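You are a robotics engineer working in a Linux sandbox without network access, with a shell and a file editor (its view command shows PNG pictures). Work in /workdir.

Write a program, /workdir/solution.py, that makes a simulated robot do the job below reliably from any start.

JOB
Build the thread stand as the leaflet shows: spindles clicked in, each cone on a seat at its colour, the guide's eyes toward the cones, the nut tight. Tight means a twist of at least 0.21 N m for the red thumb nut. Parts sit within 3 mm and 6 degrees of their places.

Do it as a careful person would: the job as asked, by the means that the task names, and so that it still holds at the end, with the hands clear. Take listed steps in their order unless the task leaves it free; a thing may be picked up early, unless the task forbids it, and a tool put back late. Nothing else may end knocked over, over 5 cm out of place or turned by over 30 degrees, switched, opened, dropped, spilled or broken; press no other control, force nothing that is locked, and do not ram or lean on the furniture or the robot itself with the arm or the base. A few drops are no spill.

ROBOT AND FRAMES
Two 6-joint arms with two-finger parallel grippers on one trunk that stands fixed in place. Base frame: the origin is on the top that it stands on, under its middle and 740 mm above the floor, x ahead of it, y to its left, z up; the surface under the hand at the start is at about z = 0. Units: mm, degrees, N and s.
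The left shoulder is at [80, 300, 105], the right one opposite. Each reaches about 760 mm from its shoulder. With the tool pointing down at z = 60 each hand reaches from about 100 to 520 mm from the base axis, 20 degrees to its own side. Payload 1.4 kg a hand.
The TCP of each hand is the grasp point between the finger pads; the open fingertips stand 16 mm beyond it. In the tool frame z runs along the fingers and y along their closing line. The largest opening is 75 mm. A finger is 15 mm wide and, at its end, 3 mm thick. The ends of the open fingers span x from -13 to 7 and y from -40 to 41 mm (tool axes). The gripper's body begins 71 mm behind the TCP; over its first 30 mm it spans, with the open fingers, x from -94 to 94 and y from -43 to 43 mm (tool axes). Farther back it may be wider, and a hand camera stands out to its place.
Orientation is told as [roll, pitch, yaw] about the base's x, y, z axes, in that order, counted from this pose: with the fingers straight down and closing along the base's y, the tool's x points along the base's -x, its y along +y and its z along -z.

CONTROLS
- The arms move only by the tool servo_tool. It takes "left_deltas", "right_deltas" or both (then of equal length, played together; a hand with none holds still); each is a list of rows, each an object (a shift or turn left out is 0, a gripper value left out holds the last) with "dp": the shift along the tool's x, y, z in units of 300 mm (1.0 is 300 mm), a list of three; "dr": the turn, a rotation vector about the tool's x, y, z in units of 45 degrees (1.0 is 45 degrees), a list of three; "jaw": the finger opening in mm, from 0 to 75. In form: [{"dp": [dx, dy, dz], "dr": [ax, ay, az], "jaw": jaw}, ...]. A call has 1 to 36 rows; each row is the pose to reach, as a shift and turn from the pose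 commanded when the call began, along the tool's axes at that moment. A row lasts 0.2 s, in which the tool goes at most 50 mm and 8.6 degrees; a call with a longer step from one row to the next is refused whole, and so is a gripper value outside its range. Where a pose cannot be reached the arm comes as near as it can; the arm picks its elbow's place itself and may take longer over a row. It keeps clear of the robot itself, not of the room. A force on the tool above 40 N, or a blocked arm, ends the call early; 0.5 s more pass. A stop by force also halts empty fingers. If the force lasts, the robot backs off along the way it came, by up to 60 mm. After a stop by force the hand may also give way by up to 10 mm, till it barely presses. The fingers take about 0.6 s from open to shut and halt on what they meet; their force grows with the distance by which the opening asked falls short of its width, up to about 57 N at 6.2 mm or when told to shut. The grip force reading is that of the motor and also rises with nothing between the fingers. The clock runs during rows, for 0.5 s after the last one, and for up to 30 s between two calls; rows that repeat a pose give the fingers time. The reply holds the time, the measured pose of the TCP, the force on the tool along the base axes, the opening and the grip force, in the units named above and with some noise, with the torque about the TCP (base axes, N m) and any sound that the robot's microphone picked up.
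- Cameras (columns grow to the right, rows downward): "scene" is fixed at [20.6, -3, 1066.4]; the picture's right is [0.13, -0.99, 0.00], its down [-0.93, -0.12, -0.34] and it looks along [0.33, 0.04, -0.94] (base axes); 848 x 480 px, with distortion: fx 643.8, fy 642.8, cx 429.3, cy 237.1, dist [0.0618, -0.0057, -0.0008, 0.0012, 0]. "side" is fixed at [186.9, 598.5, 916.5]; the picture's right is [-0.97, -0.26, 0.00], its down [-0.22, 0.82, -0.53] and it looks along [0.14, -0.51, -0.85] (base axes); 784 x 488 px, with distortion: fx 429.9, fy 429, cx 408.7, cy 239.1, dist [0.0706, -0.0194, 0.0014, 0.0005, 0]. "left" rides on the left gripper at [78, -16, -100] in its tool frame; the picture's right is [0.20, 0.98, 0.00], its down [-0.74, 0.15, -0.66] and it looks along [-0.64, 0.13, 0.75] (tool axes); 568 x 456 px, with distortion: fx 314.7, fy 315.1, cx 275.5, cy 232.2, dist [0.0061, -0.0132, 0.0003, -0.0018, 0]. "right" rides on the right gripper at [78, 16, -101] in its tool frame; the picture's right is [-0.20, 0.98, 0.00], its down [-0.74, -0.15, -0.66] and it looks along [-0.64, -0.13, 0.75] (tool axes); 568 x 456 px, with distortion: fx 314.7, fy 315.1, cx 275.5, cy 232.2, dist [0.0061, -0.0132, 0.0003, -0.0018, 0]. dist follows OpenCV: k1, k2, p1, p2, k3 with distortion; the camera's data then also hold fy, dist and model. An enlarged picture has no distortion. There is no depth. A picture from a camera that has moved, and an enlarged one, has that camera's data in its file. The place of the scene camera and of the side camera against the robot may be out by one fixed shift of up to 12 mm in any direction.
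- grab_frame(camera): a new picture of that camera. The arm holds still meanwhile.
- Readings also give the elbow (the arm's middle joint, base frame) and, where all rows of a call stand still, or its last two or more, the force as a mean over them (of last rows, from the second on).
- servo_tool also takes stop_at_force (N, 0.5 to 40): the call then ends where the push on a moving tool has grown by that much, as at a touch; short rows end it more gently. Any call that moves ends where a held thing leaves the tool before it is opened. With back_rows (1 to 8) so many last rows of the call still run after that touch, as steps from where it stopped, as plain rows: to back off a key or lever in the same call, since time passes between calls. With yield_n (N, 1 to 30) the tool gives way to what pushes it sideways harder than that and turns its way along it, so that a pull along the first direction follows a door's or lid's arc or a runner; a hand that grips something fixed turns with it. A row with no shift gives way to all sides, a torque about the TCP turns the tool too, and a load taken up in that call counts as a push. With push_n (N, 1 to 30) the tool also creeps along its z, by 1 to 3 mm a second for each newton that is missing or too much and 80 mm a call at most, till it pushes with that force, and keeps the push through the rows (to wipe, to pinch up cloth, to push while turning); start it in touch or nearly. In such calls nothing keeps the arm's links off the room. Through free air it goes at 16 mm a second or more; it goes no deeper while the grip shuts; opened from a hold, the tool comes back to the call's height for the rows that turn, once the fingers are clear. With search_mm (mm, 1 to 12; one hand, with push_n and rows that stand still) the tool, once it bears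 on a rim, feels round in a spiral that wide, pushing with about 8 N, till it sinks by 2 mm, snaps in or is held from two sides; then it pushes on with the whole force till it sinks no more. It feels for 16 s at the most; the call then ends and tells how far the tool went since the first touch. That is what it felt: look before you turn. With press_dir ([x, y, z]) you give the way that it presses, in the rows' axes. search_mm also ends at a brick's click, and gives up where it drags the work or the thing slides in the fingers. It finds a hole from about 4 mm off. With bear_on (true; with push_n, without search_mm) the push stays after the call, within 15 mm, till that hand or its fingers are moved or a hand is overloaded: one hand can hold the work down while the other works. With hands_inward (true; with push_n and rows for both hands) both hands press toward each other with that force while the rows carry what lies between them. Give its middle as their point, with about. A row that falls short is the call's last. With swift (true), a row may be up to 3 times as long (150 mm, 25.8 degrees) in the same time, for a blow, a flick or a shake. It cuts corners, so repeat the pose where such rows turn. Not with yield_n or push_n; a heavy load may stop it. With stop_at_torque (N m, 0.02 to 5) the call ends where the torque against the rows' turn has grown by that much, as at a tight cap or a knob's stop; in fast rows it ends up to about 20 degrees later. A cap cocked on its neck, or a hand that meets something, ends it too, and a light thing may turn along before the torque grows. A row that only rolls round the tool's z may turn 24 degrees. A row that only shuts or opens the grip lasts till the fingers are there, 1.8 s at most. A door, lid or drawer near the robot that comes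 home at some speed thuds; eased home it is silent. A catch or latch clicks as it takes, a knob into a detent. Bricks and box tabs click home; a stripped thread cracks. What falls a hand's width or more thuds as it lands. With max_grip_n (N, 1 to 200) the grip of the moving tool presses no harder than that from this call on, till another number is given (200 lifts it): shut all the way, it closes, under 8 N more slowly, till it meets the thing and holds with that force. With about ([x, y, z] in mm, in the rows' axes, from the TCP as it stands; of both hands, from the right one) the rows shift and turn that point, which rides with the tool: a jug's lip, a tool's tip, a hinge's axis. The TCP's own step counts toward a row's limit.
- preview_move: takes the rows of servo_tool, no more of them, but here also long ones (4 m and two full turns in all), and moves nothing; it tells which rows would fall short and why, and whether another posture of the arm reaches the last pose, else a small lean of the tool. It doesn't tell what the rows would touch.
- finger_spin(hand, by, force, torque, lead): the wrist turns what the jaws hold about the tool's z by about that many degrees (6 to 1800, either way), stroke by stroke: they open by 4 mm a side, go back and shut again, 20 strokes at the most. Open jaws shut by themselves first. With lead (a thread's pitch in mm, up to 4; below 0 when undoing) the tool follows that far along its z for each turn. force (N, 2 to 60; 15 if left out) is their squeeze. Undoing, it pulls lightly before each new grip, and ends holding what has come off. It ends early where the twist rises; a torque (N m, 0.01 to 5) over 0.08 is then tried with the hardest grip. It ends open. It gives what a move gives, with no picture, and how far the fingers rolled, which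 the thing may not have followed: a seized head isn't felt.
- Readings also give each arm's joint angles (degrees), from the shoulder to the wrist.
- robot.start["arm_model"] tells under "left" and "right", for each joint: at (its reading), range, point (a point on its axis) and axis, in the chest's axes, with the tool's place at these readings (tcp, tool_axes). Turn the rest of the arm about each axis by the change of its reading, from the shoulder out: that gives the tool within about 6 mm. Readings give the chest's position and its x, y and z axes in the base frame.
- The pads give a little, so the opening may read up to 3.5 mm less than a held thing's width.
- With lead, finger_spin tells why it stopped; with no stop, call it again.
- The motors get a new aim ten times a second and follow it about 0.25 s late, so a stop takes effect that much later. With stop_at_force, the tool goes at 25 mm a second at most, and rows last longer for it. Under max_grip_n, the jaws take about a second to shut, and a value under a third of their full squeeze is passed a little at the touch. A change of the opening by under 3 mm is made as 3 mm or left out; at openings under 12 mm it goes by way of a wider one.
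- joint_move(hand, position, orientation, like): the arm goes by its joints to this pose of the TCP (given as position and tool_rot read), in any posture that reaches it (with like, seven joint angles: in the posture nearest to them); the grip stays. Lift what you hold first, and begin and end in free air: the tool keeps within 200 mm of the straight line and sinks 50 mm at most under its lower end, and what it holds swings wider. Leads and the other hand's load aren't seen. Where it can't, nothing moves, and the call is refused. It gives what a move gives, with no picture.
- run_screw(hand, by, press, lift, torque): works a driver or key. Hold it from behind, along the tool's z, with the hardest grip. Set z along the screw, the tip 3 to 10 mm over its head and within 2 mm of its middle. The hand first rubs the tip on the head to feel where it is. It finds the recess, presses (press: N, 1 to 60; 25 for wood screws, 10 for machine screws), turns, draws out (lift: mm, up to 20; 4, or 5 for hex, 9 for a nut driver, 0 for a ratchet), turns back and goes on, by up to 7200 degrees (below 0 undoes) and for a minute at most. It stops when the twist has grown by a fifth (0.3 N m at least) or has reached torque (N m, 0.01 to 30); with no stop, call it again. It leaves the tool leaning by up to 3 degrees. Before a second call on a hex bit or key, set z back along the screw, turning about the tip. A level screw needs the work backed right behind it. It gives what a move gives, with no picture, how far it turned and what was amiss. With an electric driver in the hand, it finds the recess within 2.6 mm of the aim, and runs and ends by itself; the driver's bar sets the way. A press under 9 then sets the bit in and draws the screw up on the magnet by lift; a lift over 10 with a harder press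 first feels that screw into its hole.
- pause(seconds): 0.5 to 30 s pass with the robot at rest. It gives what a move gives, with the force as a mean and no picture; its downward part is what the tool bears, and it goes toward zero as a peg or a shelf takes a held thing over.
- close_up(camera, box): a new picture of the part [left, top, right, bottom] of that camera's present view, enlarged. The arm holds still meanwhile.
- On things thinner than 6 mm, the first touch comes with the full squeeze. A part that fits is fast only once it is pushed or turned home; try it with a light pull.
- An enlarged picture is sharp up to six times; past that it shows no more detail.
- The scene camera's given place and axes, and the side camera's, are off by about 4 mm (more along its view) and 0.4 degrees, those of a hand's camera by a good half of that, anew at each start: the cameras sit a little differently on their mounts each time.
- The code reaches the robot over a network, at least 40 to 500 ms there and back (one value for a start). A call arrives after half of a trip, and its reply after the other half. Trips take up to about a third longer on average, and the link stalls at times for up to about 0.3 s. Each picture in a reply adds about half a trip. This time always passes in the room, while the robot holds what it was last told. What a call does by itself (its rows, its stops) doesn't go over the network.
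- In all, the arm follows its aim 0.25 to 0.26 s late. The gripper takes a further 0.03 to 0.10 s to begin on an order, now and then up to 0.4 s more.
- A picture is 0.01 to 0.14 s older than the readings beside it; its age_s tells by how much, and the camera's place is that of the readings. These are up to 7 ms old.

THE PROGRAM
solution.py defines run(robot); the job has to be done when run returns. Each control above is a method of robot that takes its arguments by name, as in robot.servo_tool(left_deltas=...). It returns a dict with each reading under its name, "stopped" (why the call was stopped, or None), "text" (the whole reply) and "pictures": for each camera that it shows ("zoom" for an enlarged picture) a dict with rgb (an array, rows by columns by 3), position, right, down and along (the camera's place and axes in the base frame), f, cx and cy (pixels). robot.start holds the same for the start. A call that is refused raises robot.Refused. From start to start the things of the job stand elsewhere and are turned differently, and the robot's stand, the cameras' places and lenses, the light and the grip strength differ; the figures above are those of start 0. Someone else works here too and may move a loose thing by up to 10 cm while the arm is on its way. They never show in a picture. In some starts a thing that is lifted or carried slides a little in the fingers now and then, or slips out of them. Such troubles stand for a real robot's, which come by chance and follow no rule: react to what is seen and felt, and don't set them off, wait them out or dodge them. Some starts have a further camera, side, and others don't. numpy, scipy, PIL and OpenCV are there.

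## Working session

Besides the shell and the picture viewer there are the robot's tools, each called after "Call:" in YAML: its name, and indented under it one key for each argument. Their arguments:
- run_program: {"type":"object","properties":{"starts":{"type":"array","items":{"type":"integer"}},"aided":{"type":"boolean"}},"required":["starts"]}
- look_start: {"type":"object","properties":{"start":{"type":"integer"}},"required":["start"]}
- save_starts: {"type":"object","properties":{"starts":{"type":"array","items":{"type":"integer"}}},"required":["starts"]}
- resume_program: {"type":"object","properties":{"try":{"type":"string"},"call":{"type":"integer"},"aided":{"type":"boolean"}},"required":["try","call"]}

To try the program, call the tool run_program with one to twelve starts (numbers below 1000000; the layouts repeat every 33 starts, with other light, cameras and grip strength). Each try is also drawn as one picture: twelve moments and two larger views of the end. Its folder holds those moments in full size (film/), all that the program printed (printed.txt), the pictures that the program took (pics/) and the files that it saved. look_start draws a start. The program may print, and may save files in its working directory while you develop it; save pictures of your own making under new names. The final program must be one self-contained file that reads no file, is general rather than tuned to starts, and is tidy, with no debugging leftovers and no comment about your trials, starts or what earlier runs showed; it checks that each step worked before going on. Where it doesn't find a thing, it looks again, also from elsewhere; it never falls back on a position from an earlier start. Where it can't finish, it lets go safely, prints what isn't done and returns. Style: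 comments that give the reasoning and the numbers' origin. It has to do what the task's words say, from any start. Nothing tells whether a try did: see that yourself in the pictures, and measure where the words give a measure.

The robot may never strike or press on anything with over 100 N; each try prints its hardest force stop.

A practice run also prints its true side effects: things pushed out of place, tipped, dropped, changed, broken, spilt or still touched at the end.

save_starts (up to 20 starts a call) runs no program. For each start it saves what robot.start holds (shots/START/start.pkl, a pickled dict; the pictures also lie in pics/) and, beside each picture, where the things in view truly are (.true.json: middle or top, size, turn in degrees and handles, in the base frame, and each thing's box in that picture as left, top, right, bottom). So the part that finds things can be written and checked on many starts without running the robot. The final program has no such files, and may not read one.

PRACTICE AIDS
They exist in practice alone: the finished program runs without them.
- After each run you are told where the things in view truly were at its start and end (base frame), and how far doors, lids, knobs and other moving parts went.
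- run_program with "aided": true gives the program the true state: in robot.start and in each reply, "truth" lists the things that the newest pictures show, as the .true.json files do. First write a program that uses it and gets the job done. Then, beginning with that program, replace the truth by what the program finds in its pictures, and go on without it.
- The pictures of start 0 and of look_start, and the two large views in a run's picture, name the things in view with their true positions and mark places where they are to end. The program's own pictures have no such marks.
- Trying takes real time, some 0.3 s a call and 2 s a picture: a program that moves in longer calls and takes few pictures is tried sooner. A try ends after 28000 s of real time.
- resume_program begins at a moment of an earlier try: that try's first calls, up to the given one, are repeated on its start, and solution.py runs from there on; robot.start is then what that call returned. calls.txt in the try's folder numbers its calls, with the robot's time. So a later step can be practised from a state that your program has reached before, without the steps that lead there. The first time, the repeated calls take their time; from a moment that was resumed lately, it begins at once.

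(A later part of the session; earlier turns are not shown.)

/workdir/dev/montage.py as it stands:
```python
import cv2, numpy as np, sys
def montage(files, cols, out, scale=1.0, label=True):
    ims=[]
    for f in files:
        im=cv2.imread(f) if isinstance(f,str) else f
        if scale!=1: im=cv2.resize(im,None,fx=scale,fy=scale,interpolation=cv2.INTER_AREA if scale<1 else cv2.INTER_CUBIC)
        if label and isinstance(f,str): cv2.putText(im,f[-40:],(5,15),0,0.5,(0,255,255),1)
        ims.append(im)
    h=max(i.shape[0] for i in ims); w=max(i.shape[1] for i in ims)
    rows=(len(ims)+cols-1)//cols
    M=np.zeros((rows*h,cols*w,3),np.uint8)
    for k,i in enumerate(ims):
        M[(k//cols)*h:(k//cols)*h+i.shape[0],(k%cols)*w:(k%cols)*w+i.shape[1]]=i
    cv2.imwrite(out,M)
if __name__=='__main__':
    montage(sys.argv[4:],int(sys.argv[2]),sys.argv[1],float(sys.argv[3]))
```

View /workdir/dev/m1.png

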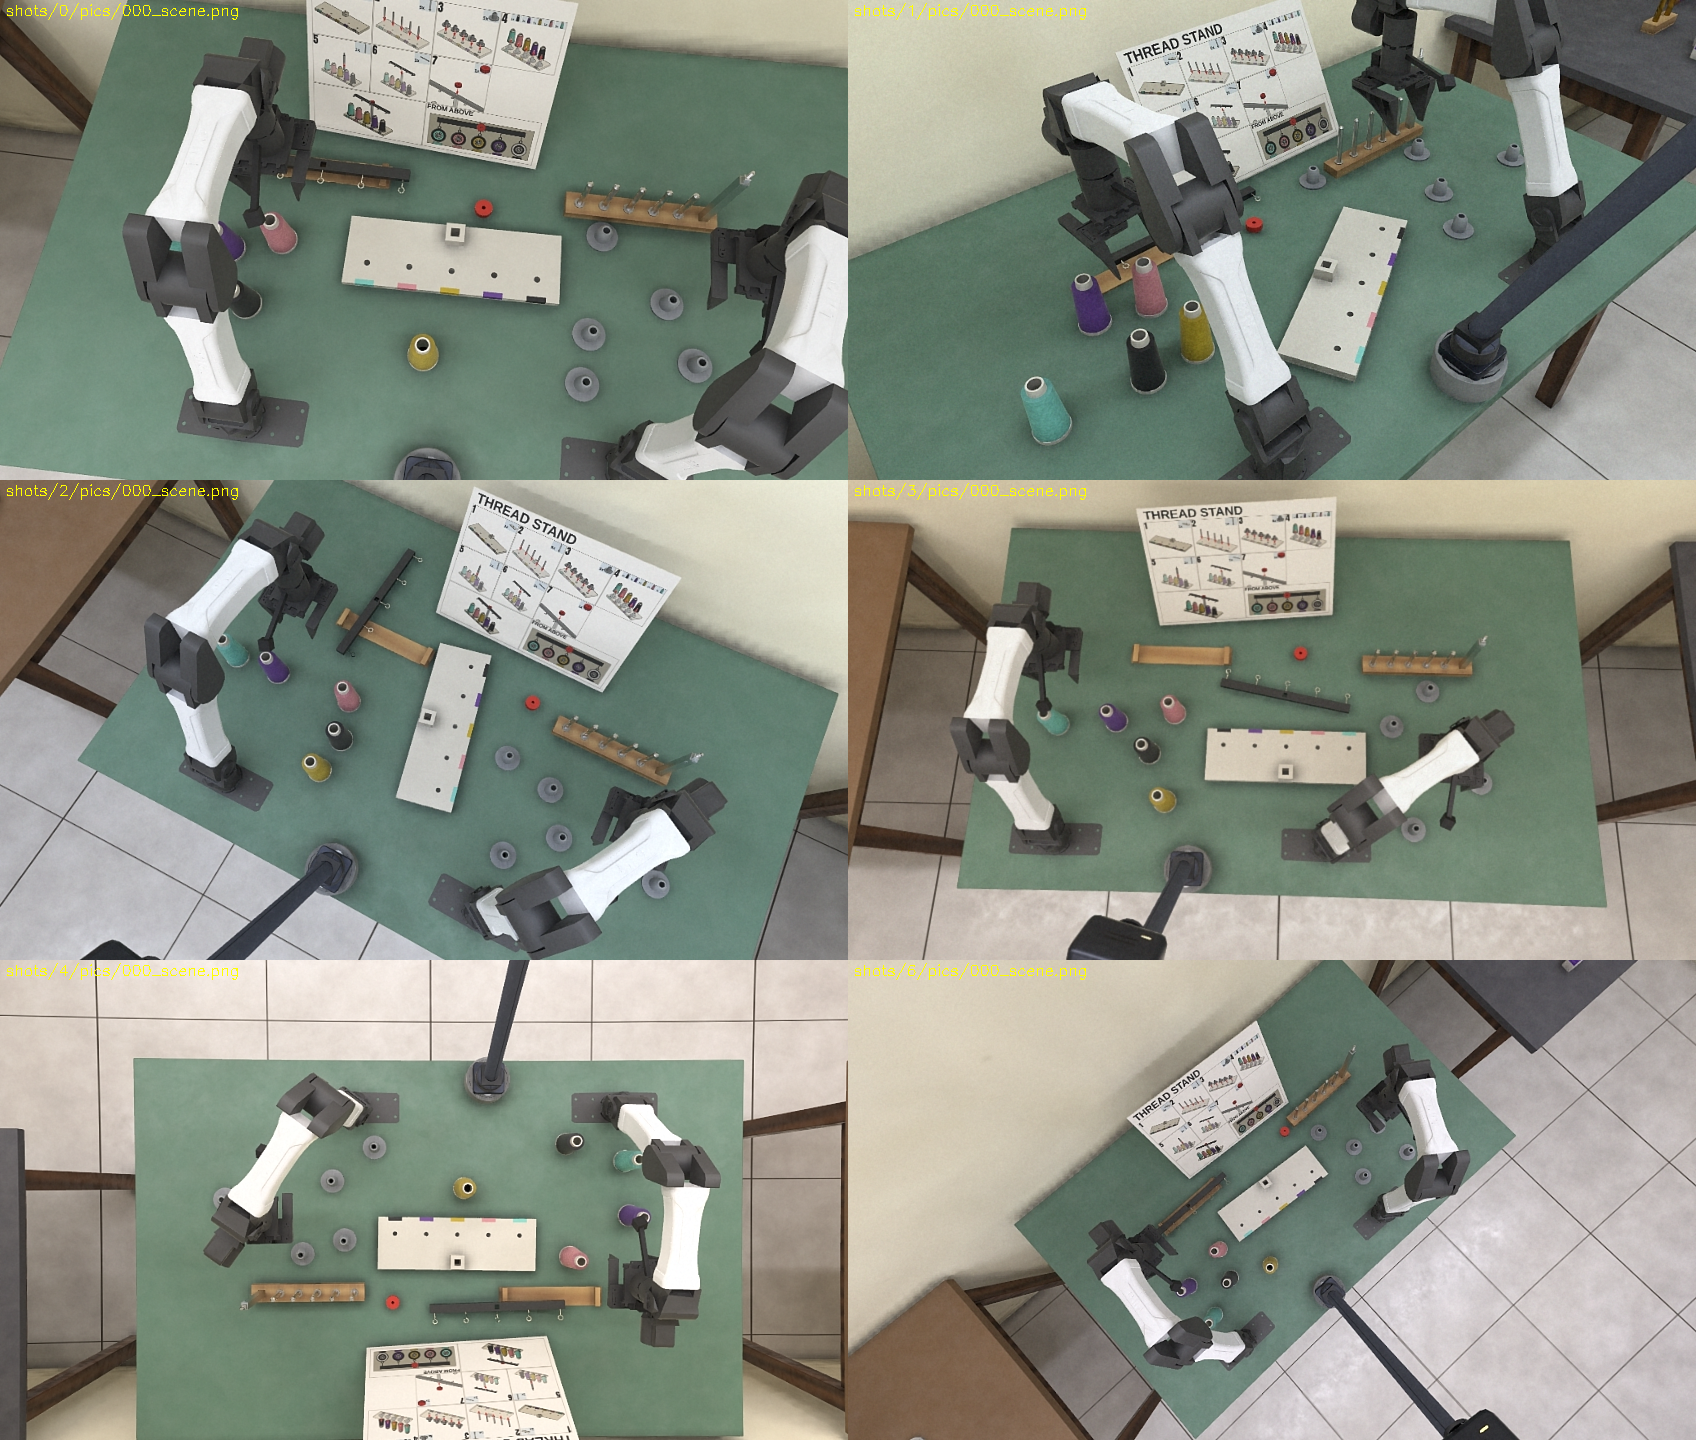

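View /workdir/dev/m2.png

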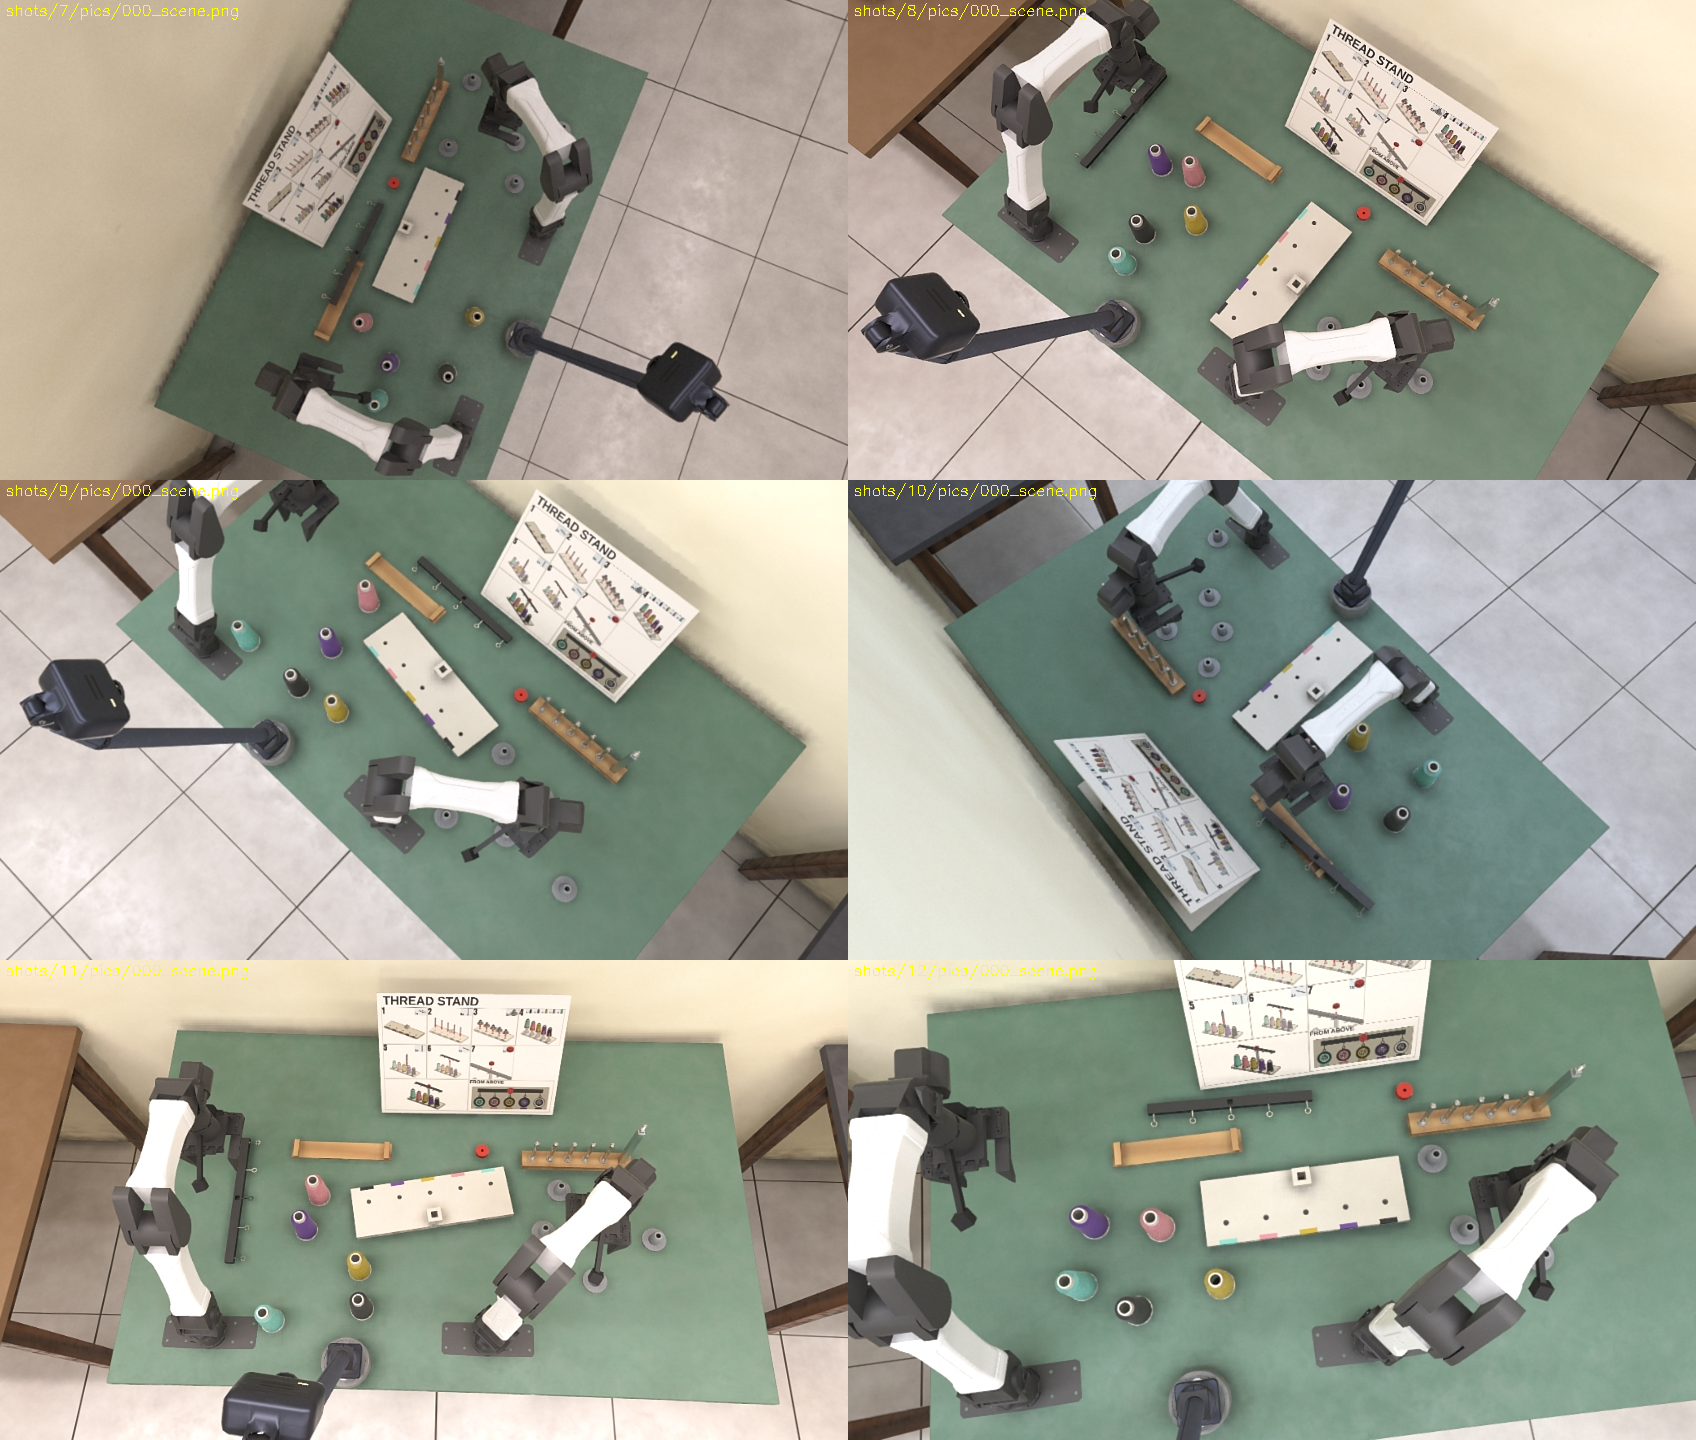

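```bash
cd /workdir; cat > dev/topview.py <<'E'
import cv2, numpy as np, pickle, sys
sys.path.insert(0,'dev')
from montage import montage
def project(p,P):
    d=P-p['position']; z=d@p['along']; x=d@p['right']/z; y=d@p['down']/z
    k1,k2,p1,p2,k3=p.get('dist',[0]*5)
    r2=x*x+y*y; g=1+k1*r2+k2*r2*r2+k3*r2**3
    xd=x*g+2*p1*x*y+p2*(r2+2*x*x); yd=y*g+p1*(r2+2*y*y)+2*p2*x*y
    return np.stack([p['cx']+p['f']*xd,p['cy']+p.get('fy',p['f'])*yd],-1)
def top(p,z=10,s=0.5):
    xs=np.arange(700,-50,-1/s); ys=np.arange(650,-650,-1/s)
    X,Y=np.meshgrid(xs,ys,indexing='ij')
    uv=project(p,np.stack([X,Y,0*X+z],-1)).astype(np.float32)
    return cv2.remap(p['rgb'][...,::-1].copy(),uv[...,0],uv[...,1],cv2.INTER_LINEAR)
if __name__=='__main__':
    ims=[]
    for s in sys.argv[2:]:
        d=pickle.load(open(f'shots/{s}/start.pkl','rb'))
        im=top(d['pictures']['scene'],s=0.46); cv2.putText(im,s,(5,20),0,0.7,(0,0,255),2); ims.append(im)
    montage(ims,3,sys.argv[1])
E
python3 dev/topview.py dev/m1.png 13 14 15 16 17 18 19 20 21 22 23 24;  python3 dev/topview.py dev/m2.png 25 26 27 28 29 30 31 32 33 34 35 36
python3 - <<'E'
import json,glob,pickle
import numpy as np
for s in range(40):
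    try: d=pickle.load(open(f'shots/{s}/start.pkl','rb'))
    except: continue
    T={}
    for f in glob.glob(f'shots/{s}/pics/*.true.json'):
        for t in json.load(open(f))['things']:
            T[(t['name'],tuple(t['centre']))]=t
    def g(n): return [(tuple(int(v) for v in t['centre']),int(t['yaw']),t['tilt']) for k,t in T.items() if n in k[0]]
    print(s,len(T),'base',g('base'),'bar',g('bar'),'mast',g('mast'),'nut',g('nut'),'cam',d['pictures']['scene']['position'].astype(int),int(d['pictures']['scene']['f']),d['pictures']['scene']['rgb'].shape[:2], d['pictures']['left']['rgb'].shape[:2],int(d['pictures']['left']['f']),list(d['pictures']), d['chest position'])
E
```

```text
0 16 base [((357, 2, 20), -89, 0)] bar [((487, 250, 20), -90, 0)] mast [((485, -415, 104), -90, 0)] nut [] cam [  20   -3 1066] 643 (480, 848) (456, 568) 314 ['scene', 'right', 'left', 'side'] [-0.0, 0.1, 105.0]
1 16 base [((233, 10, 20), -59, 0)] bar [((524, 130, 6), -89, 0)] mast [((485, -415, 104), -90, 0)] nut [] cam [-265  579  780] 643 (480, 848) (456, 568) 314 ['scene', 'right', 'left', 'side'] [0.2, -0.1, 105.0]
2 16 base [((375, -68, 20), 12, 0)] bar [((572, 198, 9), -5, 1)] mast [((485, -515, 104), -90, 0)] nut [] cam [  98 -168 1141] 529 (480, 848) (456, 568) 314 ['scene', 'right', 'left', 'side'] [-0.1, -0.1, 105.1]
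3 16 base [((257, -206, 20), 90, 0)] bar [((417, -203, 6), 79, 0)] mast [((485, -615, 104), -90, 0)] nut [] cam [ -43 -192 1469] 643 (480, 848) (456, 568) 314 ['scene', 'right', 'left', 'side'] [0.0, 0.0, 105.1]
4 16 base [((375, -68, 20), -91, 0)] bar [((533, 23, 19), 92, 5)] mast [((485, -515, 104), -90, 0)] nut [] cam [ 240 -176 1500] 643 (480, 848) (456, 568) 314 ['scene', 'right', 'left', 'side'] [0.0, -0.0, 105.0]
6 16 base [((348, -80, 20), -95, 0)] bar [((487, 150, 20), -90, 0)] mast [((485, -515, 104), -90, 0)] nut [] cam [ 258   -6 1118] 336 (480, 848) (456, 568) 314 ['scene', 'right', 'left', 'side'] [-0.1, 0.0, 105.2]
7 16 base [((370, -150, 20), -90, 0)] bar [((518, -34, 18), 90, 5)] mast [((485, -565, 104), -90, 0)] nut [] cam [ 246   42 1481] 532 (480, 848) (456, 568) 314 ['scene', 'right', 'left', 'side'] [-0.0, -0.1, 105.0]
8 16 base [((309, -226, 20), 178, 0)] bar [((395, 337, 6), -179, 0)] mast [((485, -615, 104), -90, 0)] nut [] cam [  17 -431 1435] 643 (480, 848) (456, 568) 314 ['scene', 'right', 'left', 'side'] [-0.0, 0.1, 105.0]
9 16 base [((356, -167, 20), -99, 0)] bar [((562, -79, 6), -92, 0)] mast [((485, -615, 104), -90, 0)] nut [] cam [   9 -493 1447] 636 (480, 848) (456, 568) 314 ['scene', 'right', 'left', 'side'] [0.0, 0.1, 104.9]
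10 16 base [((246, 100, 20), 4, 0)] bar [((511, 431, 19), 97, 3)] mast [((485, -315, 104), -90, 0)] nut [] cam [ 667  494 1397] 616 (480, 848) (456, 568) 314 ['scene', 'right', 'left', 'side'] [-0.1, 0.1, 105.1]
11 16 base [((370, -170, 20), 101, 0)] bar [((368, 269, 6), 1, 0)] mast [((485, -615, 104), -90, 0)] nut [] cam [-154 -175 1419] 643 (480, 848) (456, 568) 314 ['scene', 'right', 'left', 'side'] [0.0, -0.1, 104.9]
12 16 base [((317, -219, 20), -90, 0)] bar [((512, -107, 6), -92, 0)] mast [((435, -665, 104), -90, 0)] nut [] cam [  81 -133 1109] 618 (480, 848) (456, 568) 314 ['scene', 'right', 'left', 'side'] [0.1, -0.0, 105.0]
13 16 base [((270, -78, 20), 129, 0)] bar [((487, 150, 20), -90, 0)] mast [((485, -515, 104), -90, 0)] nut [] cam [ -10  -39 1481] 643 (480, 848) (456, 568) 314 ['scene', 'right', 'left', 'side'] [-0.0, -0.2, 104.9]
14 16 base [((365, -210, 20), -91, 0)] bar [((531, 99, 6), -87, 0)] mast [((485, -615, 104), -90, 0)] nut [] cam [ 539 -204 1505] 643 (480, 848) (456, 568) 314 ['scene', 'right', 'left', 'side'] [-0.0, 0.1, 105.0]
15 16 base [((367, -105, 20), -91, 0)] bar [((474, 256, 12), 102, 10)] mast [((485, -515, 104), -90, 0)] nut [] cam [ 137  247 1111] 459 (480, 848) (456, 568) 314 ['scene', 'right', 'left', 'side'] [-0.1, 0.1, 104.9]
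16 16 base [((355, -110, 20), 99, 0)] bar [((505, 183, 20), 92, 0)] mast [((485, -515, 104), -90, 0)] nut [] cam [ 106   64 1119] 452 (480, 848) (456, 568) 314 ['scene', 'right', 'left', 'side'] [-0.1, 0.2, 105.1]
17 16 base [((362, -212, 20), -90, 0)] bar [((455, 142, 6), 89, 0)] mast [((485, -615, 104), -90, 0)] nut [] cam [ 153  -86 1137] 466 (480, 848) (456, 568) 314 ['scene', 'right', 'left', 'side'] [-0.3, 0.0, 104.9]
18 16 base [((269, -41, 20), -179, 0)] bar [((534, 354, 20), 134, 6)] mast [((485, -415, 104), -90, 0)] nut [] cam [ 517  441 1371] 643 (480, 848) (456, 568) 314 ['scene', 'right', 'left', 'side'] [0.0, -0.0, 105.0]
19 16 base [((338, -84, 20), -74, 0)] bar [((534, 122, 16), 80, 3)] mast [((485, -515, 104), -90, 0)] nut [] cam [  75  115 1080] 457 (480, 848) (456, 568) 314 ['scene', 'right', 'left', 'side'] [0.0, 0.0, 105.0]
20 16 base [((262, -129, 20), 178, 0)] bar [((487, 100, 20), -90, 0)] mast [((485, -565, 104), -90, 0)] nut [] cam [ 133   77 1070] 426 (480, 848) (456, 568) 314 ['scene', 'right', 'left', 'side'] [-0.1, 0.0, 105.1]
21 16 base [((218, -24, 20), -53, 0)] bar [((493, 126, 9), -77, 3)] mast [((435, -465, 104), -90, 0)] nut [] cam [ 111  231 1076] 381 (480, 848) (456, 568) 314 ['scene', 'right', 'left', 'side'] [-0.0, -0.0, 104.8]
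22 16 base [((247, -226, 20), 72, 0)] bar [((552, 78, 23), -83, 90)] mast [((485, -615, 104), -90, 0)] nut [] cam [  79 -209 1090] 530 (480, 848) (456, 568) 314 ['scene', 'right', 'left', 'side'] [-0.1, 0.2, 104.8]
23 16 base [((364, -80, 20), -96, 0)] bar [((487, 200, 20), -90, 0)] mast [((485, -465, 104), -90, 0)] nut [] cam [ 170 -235 1092] 534 (480, 848) (456, 568) 314 ['scene', 'right', 'left', 'side'] [0.0, -0.1, 104.9]
24 16 base [((283, -204, 20), -85, 0)] bar [((511, 60, 20), 94, 0)] mast [((485, -615, 104), -90, 0)] nut [] cam [  40  -63 1122] 578 (480, 848) (456, 568) 314 ['scene', 'right', 'left', 'side'] [-0.2, 0.1, 105.0]
25 16 base [((346, 26, 20), -84, 0)] bar [((520, 49, 15), -70, 3)] mast [((485, -415, 104), -90, 0)] nut [] cam [   2  382 1408] 594 (480, 848) (456, 568) 314 ['scene', 'right', 'left', 'side'] [-0.1, -0.2, 105.0]
26 16 base [((248, -70, 20), -178, 0)] bar [((542, 203, 16), 80, 4)] mast [((485, -415, 104), -90, 0)] nut [] cam [ 675 -209 1458] 643 (480, 848) (456, 568) 314 ['scene', 'right', 'left', 'side'] [0.2, 0.1, 105.0]
27 16 base [((344, 21, 20), -87, 0)] bar [((533, 159, 19), 89, 3)] mast [((485, -415, 104), -90, 0)] nut [] cam [  -9 -973  364] 643 (480, 848) (456, 568) 314 ['scene', 'right', 'left', 'side'] [0.1, -0.1, 105.0]
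28 16 base [((313, -166, 20), 164, 0)] bar [((547, -23, 6), -89, 0)] mast [((485, -615, 104), -90, 0)] nut [] cam [ -39 -308 1413] 643 (480, 848) (456, 568) 314 ['scene', 'right', 'left', 'side'] [-0.1, 0.1, 105.0]
29 16 base [((272, 68, 20), 149, 0)] bar [((494, 398, 20), -98, 0)] mast [((485, -315, 104), -90, 0)] nut [] cam [ 407  449 1452] 620 (480, 848) (456, 568) 314 ['scene', 'right', 'left', 'side'] [0.0, 0.1, 105.2]
30 16 base [((258, 32, 20), -15, 0)] bar [((381, 228, 10), 14, 4)] mast [((485, -315, 104), -90, 0)] nut [] cam [ 596  371 1430] 643 (480, 848) (456, 568) 314 ['scene', 'right', 'left', 'side'] [0.0, 0.1, 105.0]
31 16 base [((320, -161, 20), 171, 0)] bar [((468, 297, 9), 95, 5)] mast [((485, -515, 104), -90, 0)] nut [] cam [  69 -386 1145] 495 (480, 848) (456, 568) 314 ['scene', 'right', 'left', 'side'] [0.2, 0.1, 104.9]
32 16 base [((246, -5, 20), 97, 0)] bar [((495, 275, 20), 88, 0)] mast [((485, -415, 104), -90, 0)] nut [] cam [ 119 -203 1089] 516 (480, 848) (456, 568) 314 ['scene', 'right', 'left', 'side'] [0.0, -0.1, 105.1]
33 16 base [((357, 2, 20), -89, 0)] bar [((487, 250, 20), -90, 0)] mast [((485, -415, 104), -90, 0)] nut [] cam [  46   -8 1074] 643 (480, 848) (456, 568) 314 ['scene', 'right', 'left', 'side'] [0.2, -0.0, 105.0]
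34 16 base [((233, 10, 20), -59, 0)] bar [((524, 130, 6), -89, 0)] mast [((485, -415, 104), -90, 0)] nut [] cam [-123  683  783] 539 (480, 848) (456, 568) 314 ['scene', 'right', 'left', 'side'] [0.1, 0.1, 105.0]
35 16 base [((375, -68, 20), 12, 0)] bar [((572, 198, 9), -5, 1)] mast [((485, -515, 104), -90, 0)] nut [] cam [  68 -259 1119] 459 (480, 848) (456, 568) 314 ['scene', 'right', 'left', 'side'] [-0.1, -0.0, 105.2]
36 16 base [((257, -206, 20), 90, 0)] bar [((417, -203, 6), 79, 0)] mast [((485, -615, 104), -90, 0)] nut [] cam [ -36 -256 1100] 592 (480, 848) (456, 568) 314 ['scene', 'right', 'left', 'side'] [0.0, 0.0, 104.9]
37 16 base [((375, -68, 20), -91, 0)] bar [((533, 23, 19), 92, 5)] mast [((485, -515, 104), -90, 0)] nut [] cam [ 105 -214 1123] 527 (480, 848) (456, 568) 314 ['scene', 'right', 'left', 'side'] [0.3, 0.1, 105.0]
39 16 base [((348, -80, 20), -95, 0)] bar [((487, 150, 20), -90, 0)] mast [((485, -515, 104), -90, 0)] nut [] cam [   0  -48 1070] 643 (480, 848) (456, 568) 314 ['scene', 'right', 'left', 'side'] [-0.0, 0.2, 105.0]
```

View /workdir/dev/m1.png

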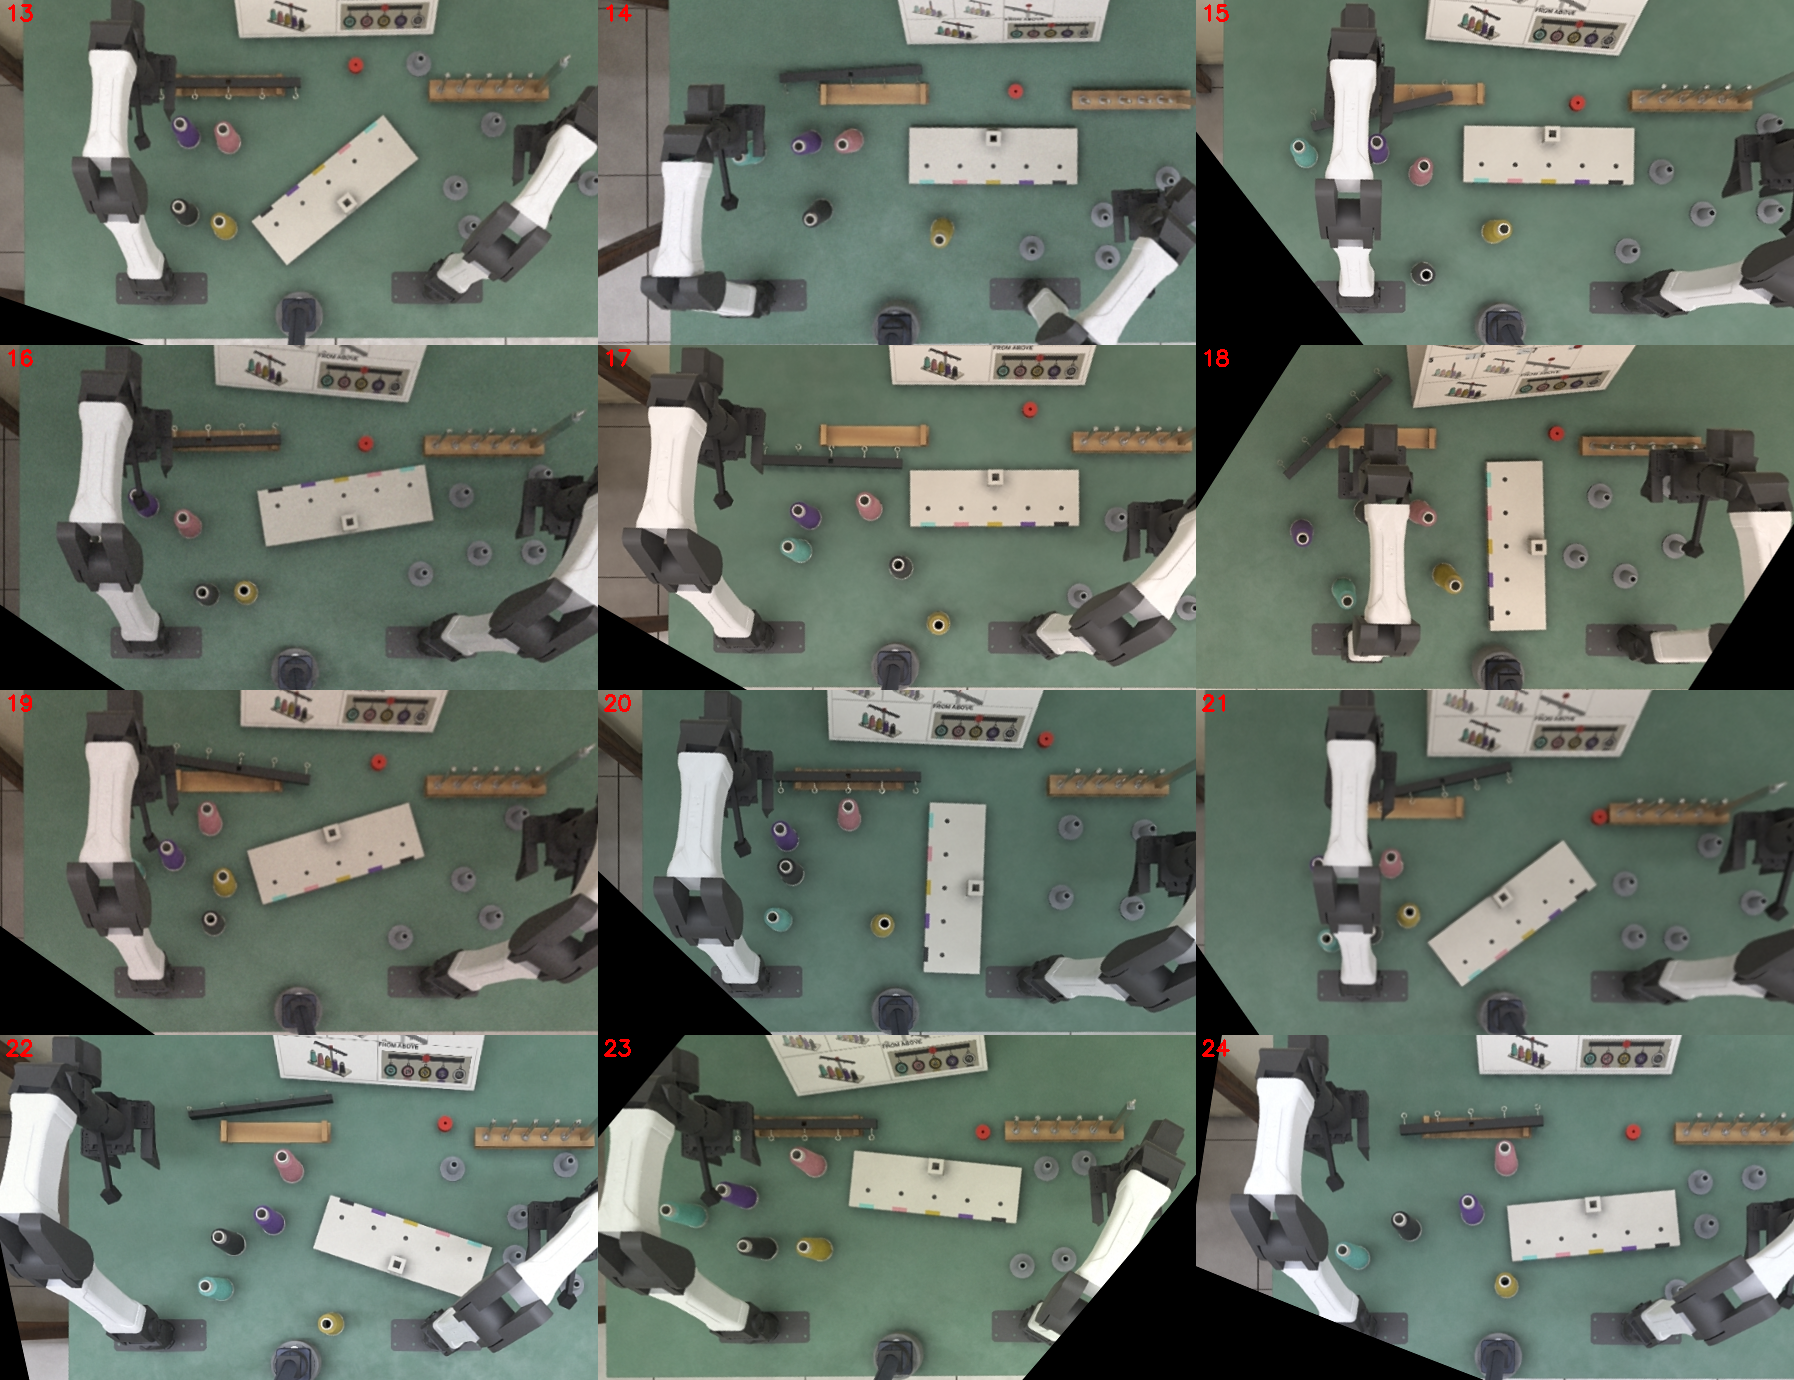

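View /workdir/dev/m2.png

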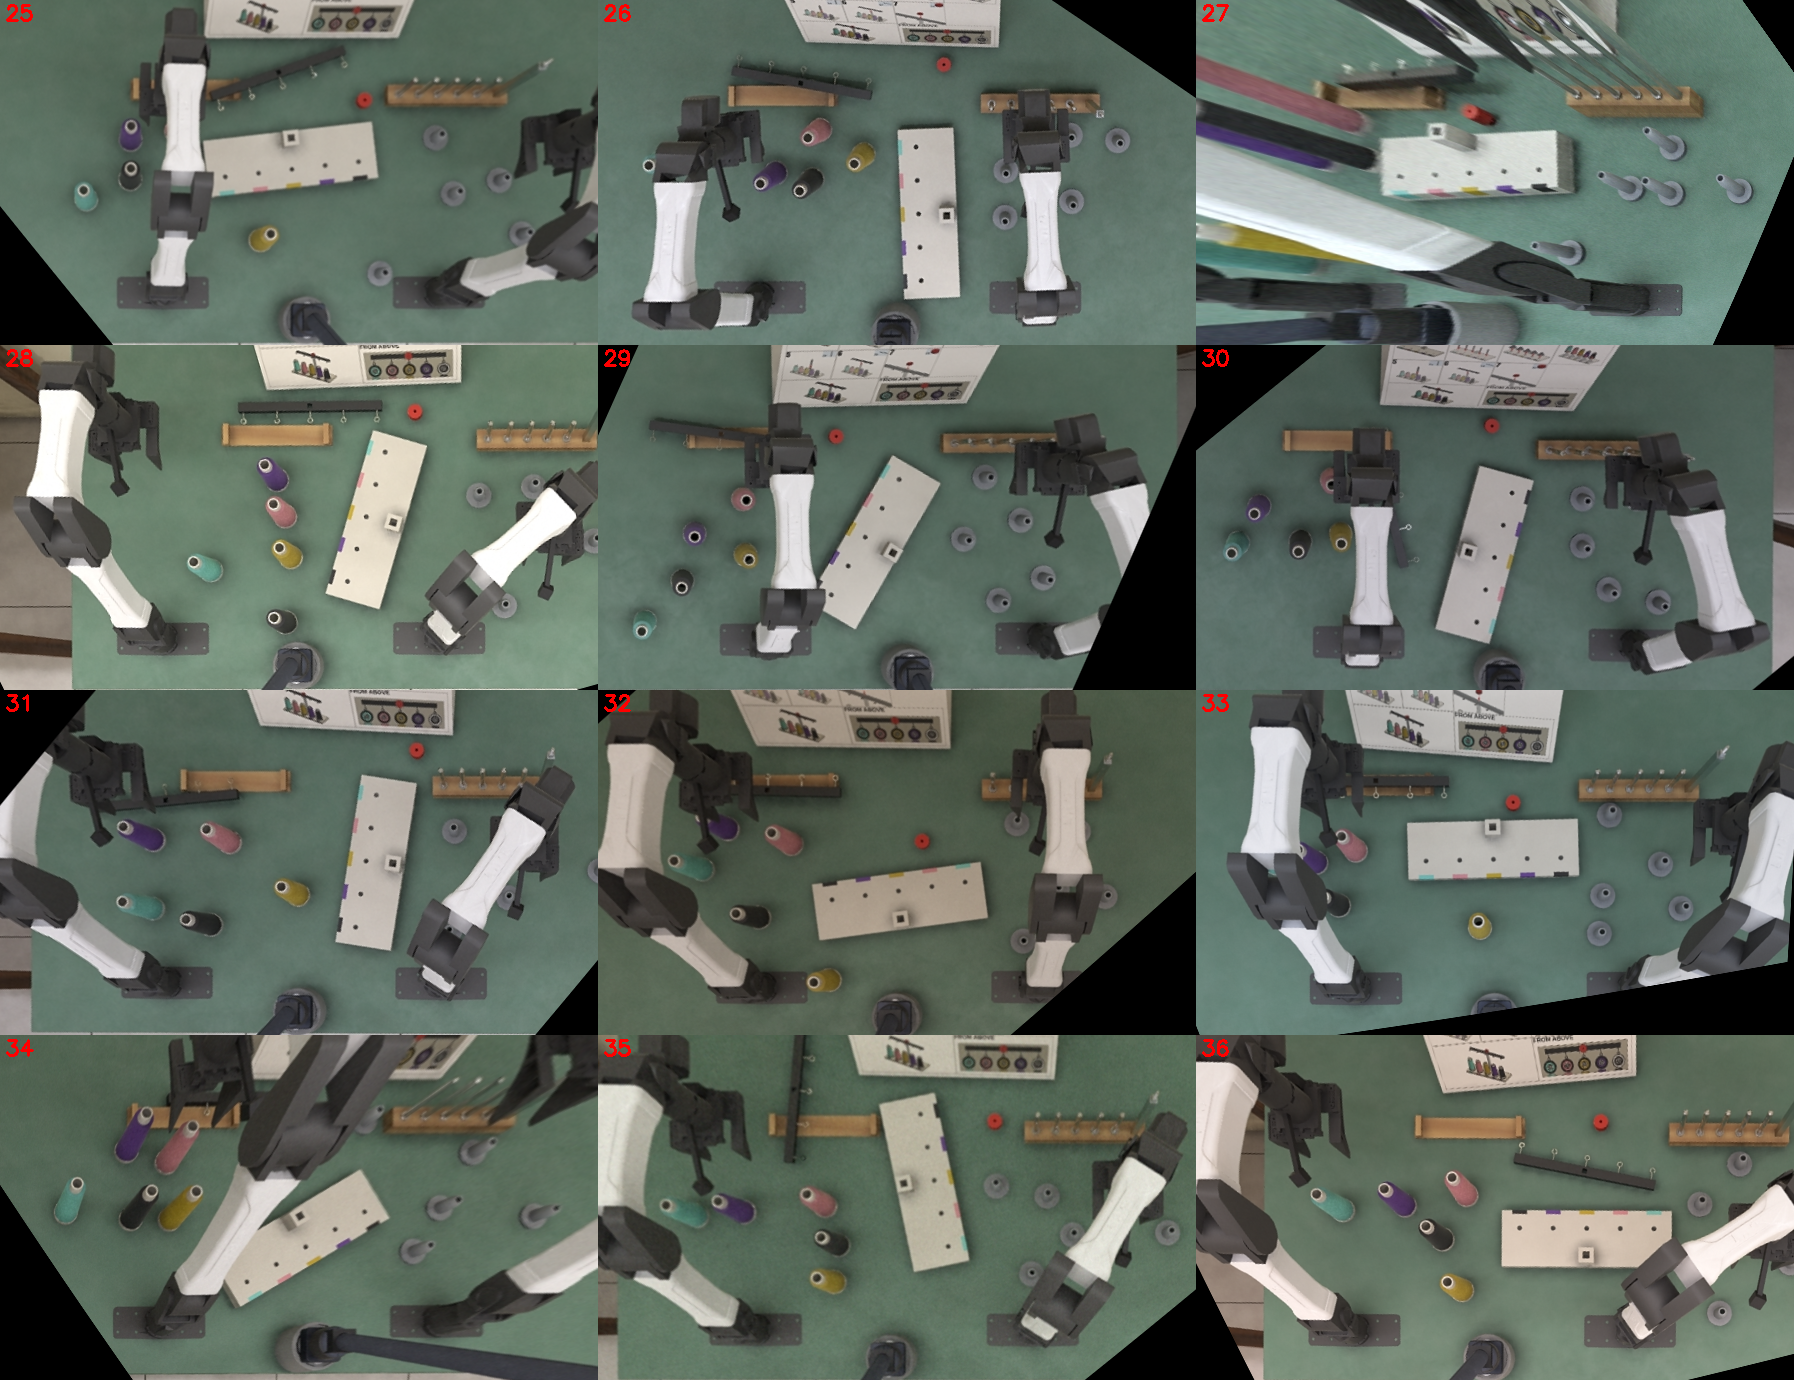

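```bash
cd /workdir; cat > solution.py <<'E'
import numpy as np
def run(robot):
    def cu(c,b):
        r=robot.close_up(camera=c,box=b); p=r['pictures']['zoom']
        print(c,b,p['rgb'].shape,{k:v for k,v in p.items() if k!='rgb'}, r['clock'])
        return r
    r=cu('scene',[370,25,575,160])
    print(r['text'])
    cu('scene',[378,45,478,110])
    cu('scene',[470,45,570,110])
    cu('scene',[378,90,478,155])
    cu('scene',[465,90,565,155])
    cu('scene',[515,155,655,225])
    cu('scene',[345,195,520,290])
    cu('scene',[210,165,340,310])
    r=robot.grab_frame(camera='left'); print(r['text'])
    cu('left',[0,0,568,456])
    cu('left',[100,100,400,300])
    r=robot.pause(seconds=1); print(r['text'])
    r=robot.preview_move(right_deltas=[{'dp':[0,0,-0.5]},{'dp':[0,0,-1.0]},{'dp':[0,0,-1.5]},{'dp':[0,0,-2.0]}]); print(r)
    r=robot.servo_tool(right_deltas=[{'dp':[0,0,-0.1*i]} for i in range(1,5)]); print(r['text'], r['pictures'].keys())
    print(dir(robot))
E
```

```text
(no output)
```

Call:
run_program:
  starts: [11]

```text
start 11: the program crashed; ended at 0 s after 1 calls; force stops 0; side effects: none; picture: runs/003_start11/film.png
truly, at the start (base frame, mm): thread stand base middle [370.0, -170.0, 20.0], turned 101.0 degrees; grey cone seat middle [308.0, -429.0, 17.0], turned 117.0 degrees; teal thread cone middle [86.0, 169.0, 50.0], turned 60.0 degrees; grey cone seat middle [196.0, -539.0, 17.0], turned 117.0 degrees; pink thread cone middle [381.0, 94.0, 50.0], turned 157.0 degrees; grey cone seat middle [297.0, -679.0, 17.0], turned 87.0 degrees; yellow thread cone middle [206.0, -13.0, 50.0], turned -21.0 degrees; grey cone seat middle [411.0, -469.0, 17.0], turned -147.0 degrees; purple thread cone middle [296.0,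 116.0, 50.0], turned 114.0 degrees; grey cone seat middle [324.0, -527.0, 17.0], turned 109.0 degrees; black thread cone middle [118.0, -24.0, 50.0], turned -74.0 degrees; square mast middle [485.0, -615.0, 104.0], turned -90.0 degrees; thread guide bar middle [368.0, 269.0, 6.0], turned 1.0 degrees; steel spindle middle [485.0, -405.0, 57.0], turned 90.0 degrees; steel spindle middle [485.0, -447.0, 57.0], turned 90.0 degrees; steel spindle middle [485.0, -489.0, 57.0], turned 90.0 degrees
truly, at the end (base frame, mm): thread stand base middle [370.0, -170.0, 20.0], turned 101.0 degrees; grey cone seat middle [308.0, -429.0, 17.0], turned 117.0 degrees; teal thread cone middle [86.0, 169.0, 50.0], turned 60.0 degrees; grey cone seat middle [196.0, -539.0, 17.0], turned 117.0 degrees; pink thread cone middle [381.0, 94.0, 50.0], turned 157.0 degrees; grey cone seat middle [297.0, -679.0, 17.0], turned 87.0 degrees; yellow thread cone middle [206.0, -13.0, 50.0], turned -21.0 degrees; grey cone seat middle [411.0, -469.0, 17.0], turned -147.0 degrees; purple thread cone middle [296.0, 116.0, 50.0], turned 114.0 degrees; grey cone seat middle [324.0, -527.0, 17.0], turned 109.0 degrees; black thread cone middle [118.0, -24.0, 50.0], turned -74.0 degrees; square mast middle [485.0, -615.0, 104.0], turned -90.0 degrees; thread guide bar middle [368.0, 269.0, 6.0], turned 1.0 degrees; steel spindle middle [485.0, -405.0, 57.0], turned 90.0 degrees; steel spindle middle [485.0, -447.0, 57.0], turned 90.0 degrees; steel spindle middle [485.0, -489.0, 57.0], turned 90.0 degrees
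Traceback (most recent call last):
  File "solution.py", line 7, in run
    r=cu('scene',[370,25,575,160])
  File "solution.py", line 5, in cu
    print(c,b,p['rgb'].shape,{k:v for k,v in p.items() if k!='rgb'}, r['clock'])
                                                                     ~^^^^^^^^^
KeyError: 'clock'
```

```bash
cd /workdir; sed -i "s/, r\['clock'\])/, list(r))/" solution.py; ls -R runs | head -30
```

```text
runs:
003_start11

runs/003_start11:
calls.txt
film
film.png
pics
printed.txt
solution.py

runs/003_start11/film:
00_0s.png
01_0s.png
02_0s.png
03_0s.png
04_0s.png
05_0s.png
06_0s.png
07_0s.png
08_0s.png
09_0s.png
10_0s.png
11_0s.png

runs/003_start11/pics:
000_left.json
000_left.png
000_right.json
000_right.png
```

Call:
run_program:
  starts: [11]

```text
start 11: the program ran to its end; ended at 6 s after 14 calls; force stops 0; side effects: none; picture: runs/004_start11/film.png
truly, at the start (base frame, mm): thread stand base middle [370.0, -170.0, 20.0], turned 101.0 degrees; grey cone seat middle [308.0, -429.0, 17.0], turned 117.0 degrees; teal thread cone middle [86.0, 169.0, 50.0], turned 60.0 degrees; grey cone seat middle [196.0, -539.0, 17.0], turned 117.0 degrees; pink thread cone middle [381.0, 94.0, 50.0], turned 157.0 degrees; grey cone seat middle [297.0, -679.0, 17.0], turned 87.0 degrees; yellow thread cone middle [206.0, -13.0, 50.0], turned -21.0 degrees; grey cone seat middle [411.0, -469.0, 17.0], turned -147.0 degrees; purple thread cone middle [296.0, 116.0, 50.0], turned 114.0 degrees; grey cone seat middle [324.0, -527.0, 17.0], turned 109.0 degrees; black thread cone middle [118.0, -24.0, 50.0], turned -74.0 degrees; square mast middle [485.0, -615.0, 104.0], turned -90.0 degrees; thread guide bar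 middle [368.0, 269.0, 6.0], turned 1.0 degrees; steel spindle middle [485.0, -405.0, 57.0], turned 90.0 degrees; steel spindle middle [485.0, -447.0, 57.0], turned 90.0 degrees; steel spindle middle [485.0, -489.0, 57.0], turned 90.0 degrees
truly, at the end (base frame, mm): thread stand base middle [370.0, -170.0, 20.0], turned 101.0 degrees; grey cone seat middle [308.0, -429.0, 17.0], turned 117.0 degrees; teal thread cone middle [86.0, 169.0, 50.0], turned 60.0 degrees; grey cone seat middle [196.0, -539.0, 17.0], turned 117.0 degrees; pink thread cone middle [381.0, 94.0, 50.0], turned 157.0 degrees; grey cone seat middle [297.0, -679.0, 17.0], turned 87.0 degrees; yellow thread cone middle [206.0, -13.0, 50.0], turned -21.0 degrees; grey cone seat middle [411.0, -469.0, 17.0], turned -147.0 degrees; purple thread cone middle [296.0, 116.0, 50.0], turned 114.0 degrees; grey cone seat middle [324.0, -527.0, 17.0], turned 109.0 degrees; black thread cone middle [118.0, -24.0, 50.0], turned -74.0 degrees; square mast middle [485.0, -615.0, 104.0], turned -90.0 degrees; thread guide bar middle [368.0, 269.0, 6.0], turned 1.0 degrees; steel spindle middle [485.0, -405.0, 57.0], turned 90.0 degrees; steel spindle middle [485.0, -447.0, 57.0], turned 90.0 degrees; steel spindle middle [485.0, -489.0, 57.0], turned 90.0 degrees
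force: [0.7, 0.1, -0.7]
left_mean force: [0.02, 0.16, -0.1]
left_wrist_torque: [-0.02, -0.03, -0.01]
left_gripper_width: 75.0
left_gripper_force: 0.1
left_joint angles: [0.5, 25.1, 0.0, 72.4, 83.1, 89.6, 0.6]
left_elbow: [191.9, 299.1, 343.8]
right_position: [234.8, -501.2, 127.6]
right_tool_rot: [-0.4, 0.4, -0.1]
right_contact_force: [-1.2, -1.4, 0.1]
right_mean force: [0.16, 0.07, 0.18]
right_wrist_torque: [-0.03, 0.02, 0.0]
right_gripper_width: 75.0
right_gripper_force: 0.1
right_joint angles: [-42.3, 5.4, 0.0, 98.4, 76.2, 90.6, -42.1]
right_elbow: [93.1, -330.0, 368.1]
chest position: [0.0, -0.1, 104.9]
chest axes: [[1.0, 0.0, 0.0], [0.0, 1.0, 0.0], [0.0, 0.0, 1.0]]
{'stopped': None, 'text': 'right hand would fall short: row 1, 2, 3, 4 (row 1: joint 4 at its end (1 is at the shoulder); short by 100.0 mm and 0.0 degrees; no clear posture reaches the last pose from here)', 'right hand would fall short': 'row 1, 2, 3, 4 (row 1: joint 4 at its end (1 is at the shoulder); short by 100.0 mm and 0.0 degrees; no clear posture reaches the last pose from here)', 'pictures': {}}
clock: 5.5
left_position: [396.5, 295.3, 131.7]
left_tool_rot: [-0.4, 0.6, 0.1]
left_contact_force: [0.5, -1.1, 0.3]
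left_wrist_torque: [0.0, 0.04, 0.01]
left_gripper_width: 75.0
left_gripper_force: 0.0
left_joint angles: [0.5, 25.1, 0.0, 72.4, 83.1, 89.6, 0.6]
left_elbow: [191.9, 299.1, 343.8]
right_position: [233.7, -499.7, 177.5]
right_tool_rot: [-0.7, 0.1, -0.2]
right_contact_force: [-2.8, 2.8, -3.3]
right_wrist_torque: [-0.04, -0.05, -0.02]
right_gripper_width: 75.0
right_gripper_force: 0.0
right_joint angles: [-42.2, 5.9, 0.0, 86.5, 87.4, 90.6, -42.0]
right_elbow: [95.0, -330.9, 368.1]
right hand out of reach, approached as far as the arm can: row 2 (row 2: joint 4 at its end (1 is at the shoulder); short by 10.0 mm and 0.0 degrees)
right joints allow a turn about the tool's z of: [170.0, -70.0]
chest position: [0.0, -0.1, 104.9]
chest axes: [[1.0, 0.0, 0.0], [0.0, 1.0, 0.0], [0.0, 0.0, 1.0]] dict_keys([])
['Refused', '__class__', '__copy__', '__deepcopy__', '__delattr__', '__dict__', '__dir__', '__doc__', '__eq__', '__firstlineno__', '__format__', '__ge__', '__getattr__', '__getattribute__', '__getstate__', '__gt__', '__hash__', '__init__', '__init_subclass__', '__le__', '__lt__', '__module__', '__ne__', '__new__', '__reduce__', '__reduce_ex__', '__repr__', '__setattr__', '__sizeof__', '__static_attributes__', '__str__', '__subclasshook__', '__weakref__', '_answer', '_n', 'start']
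```

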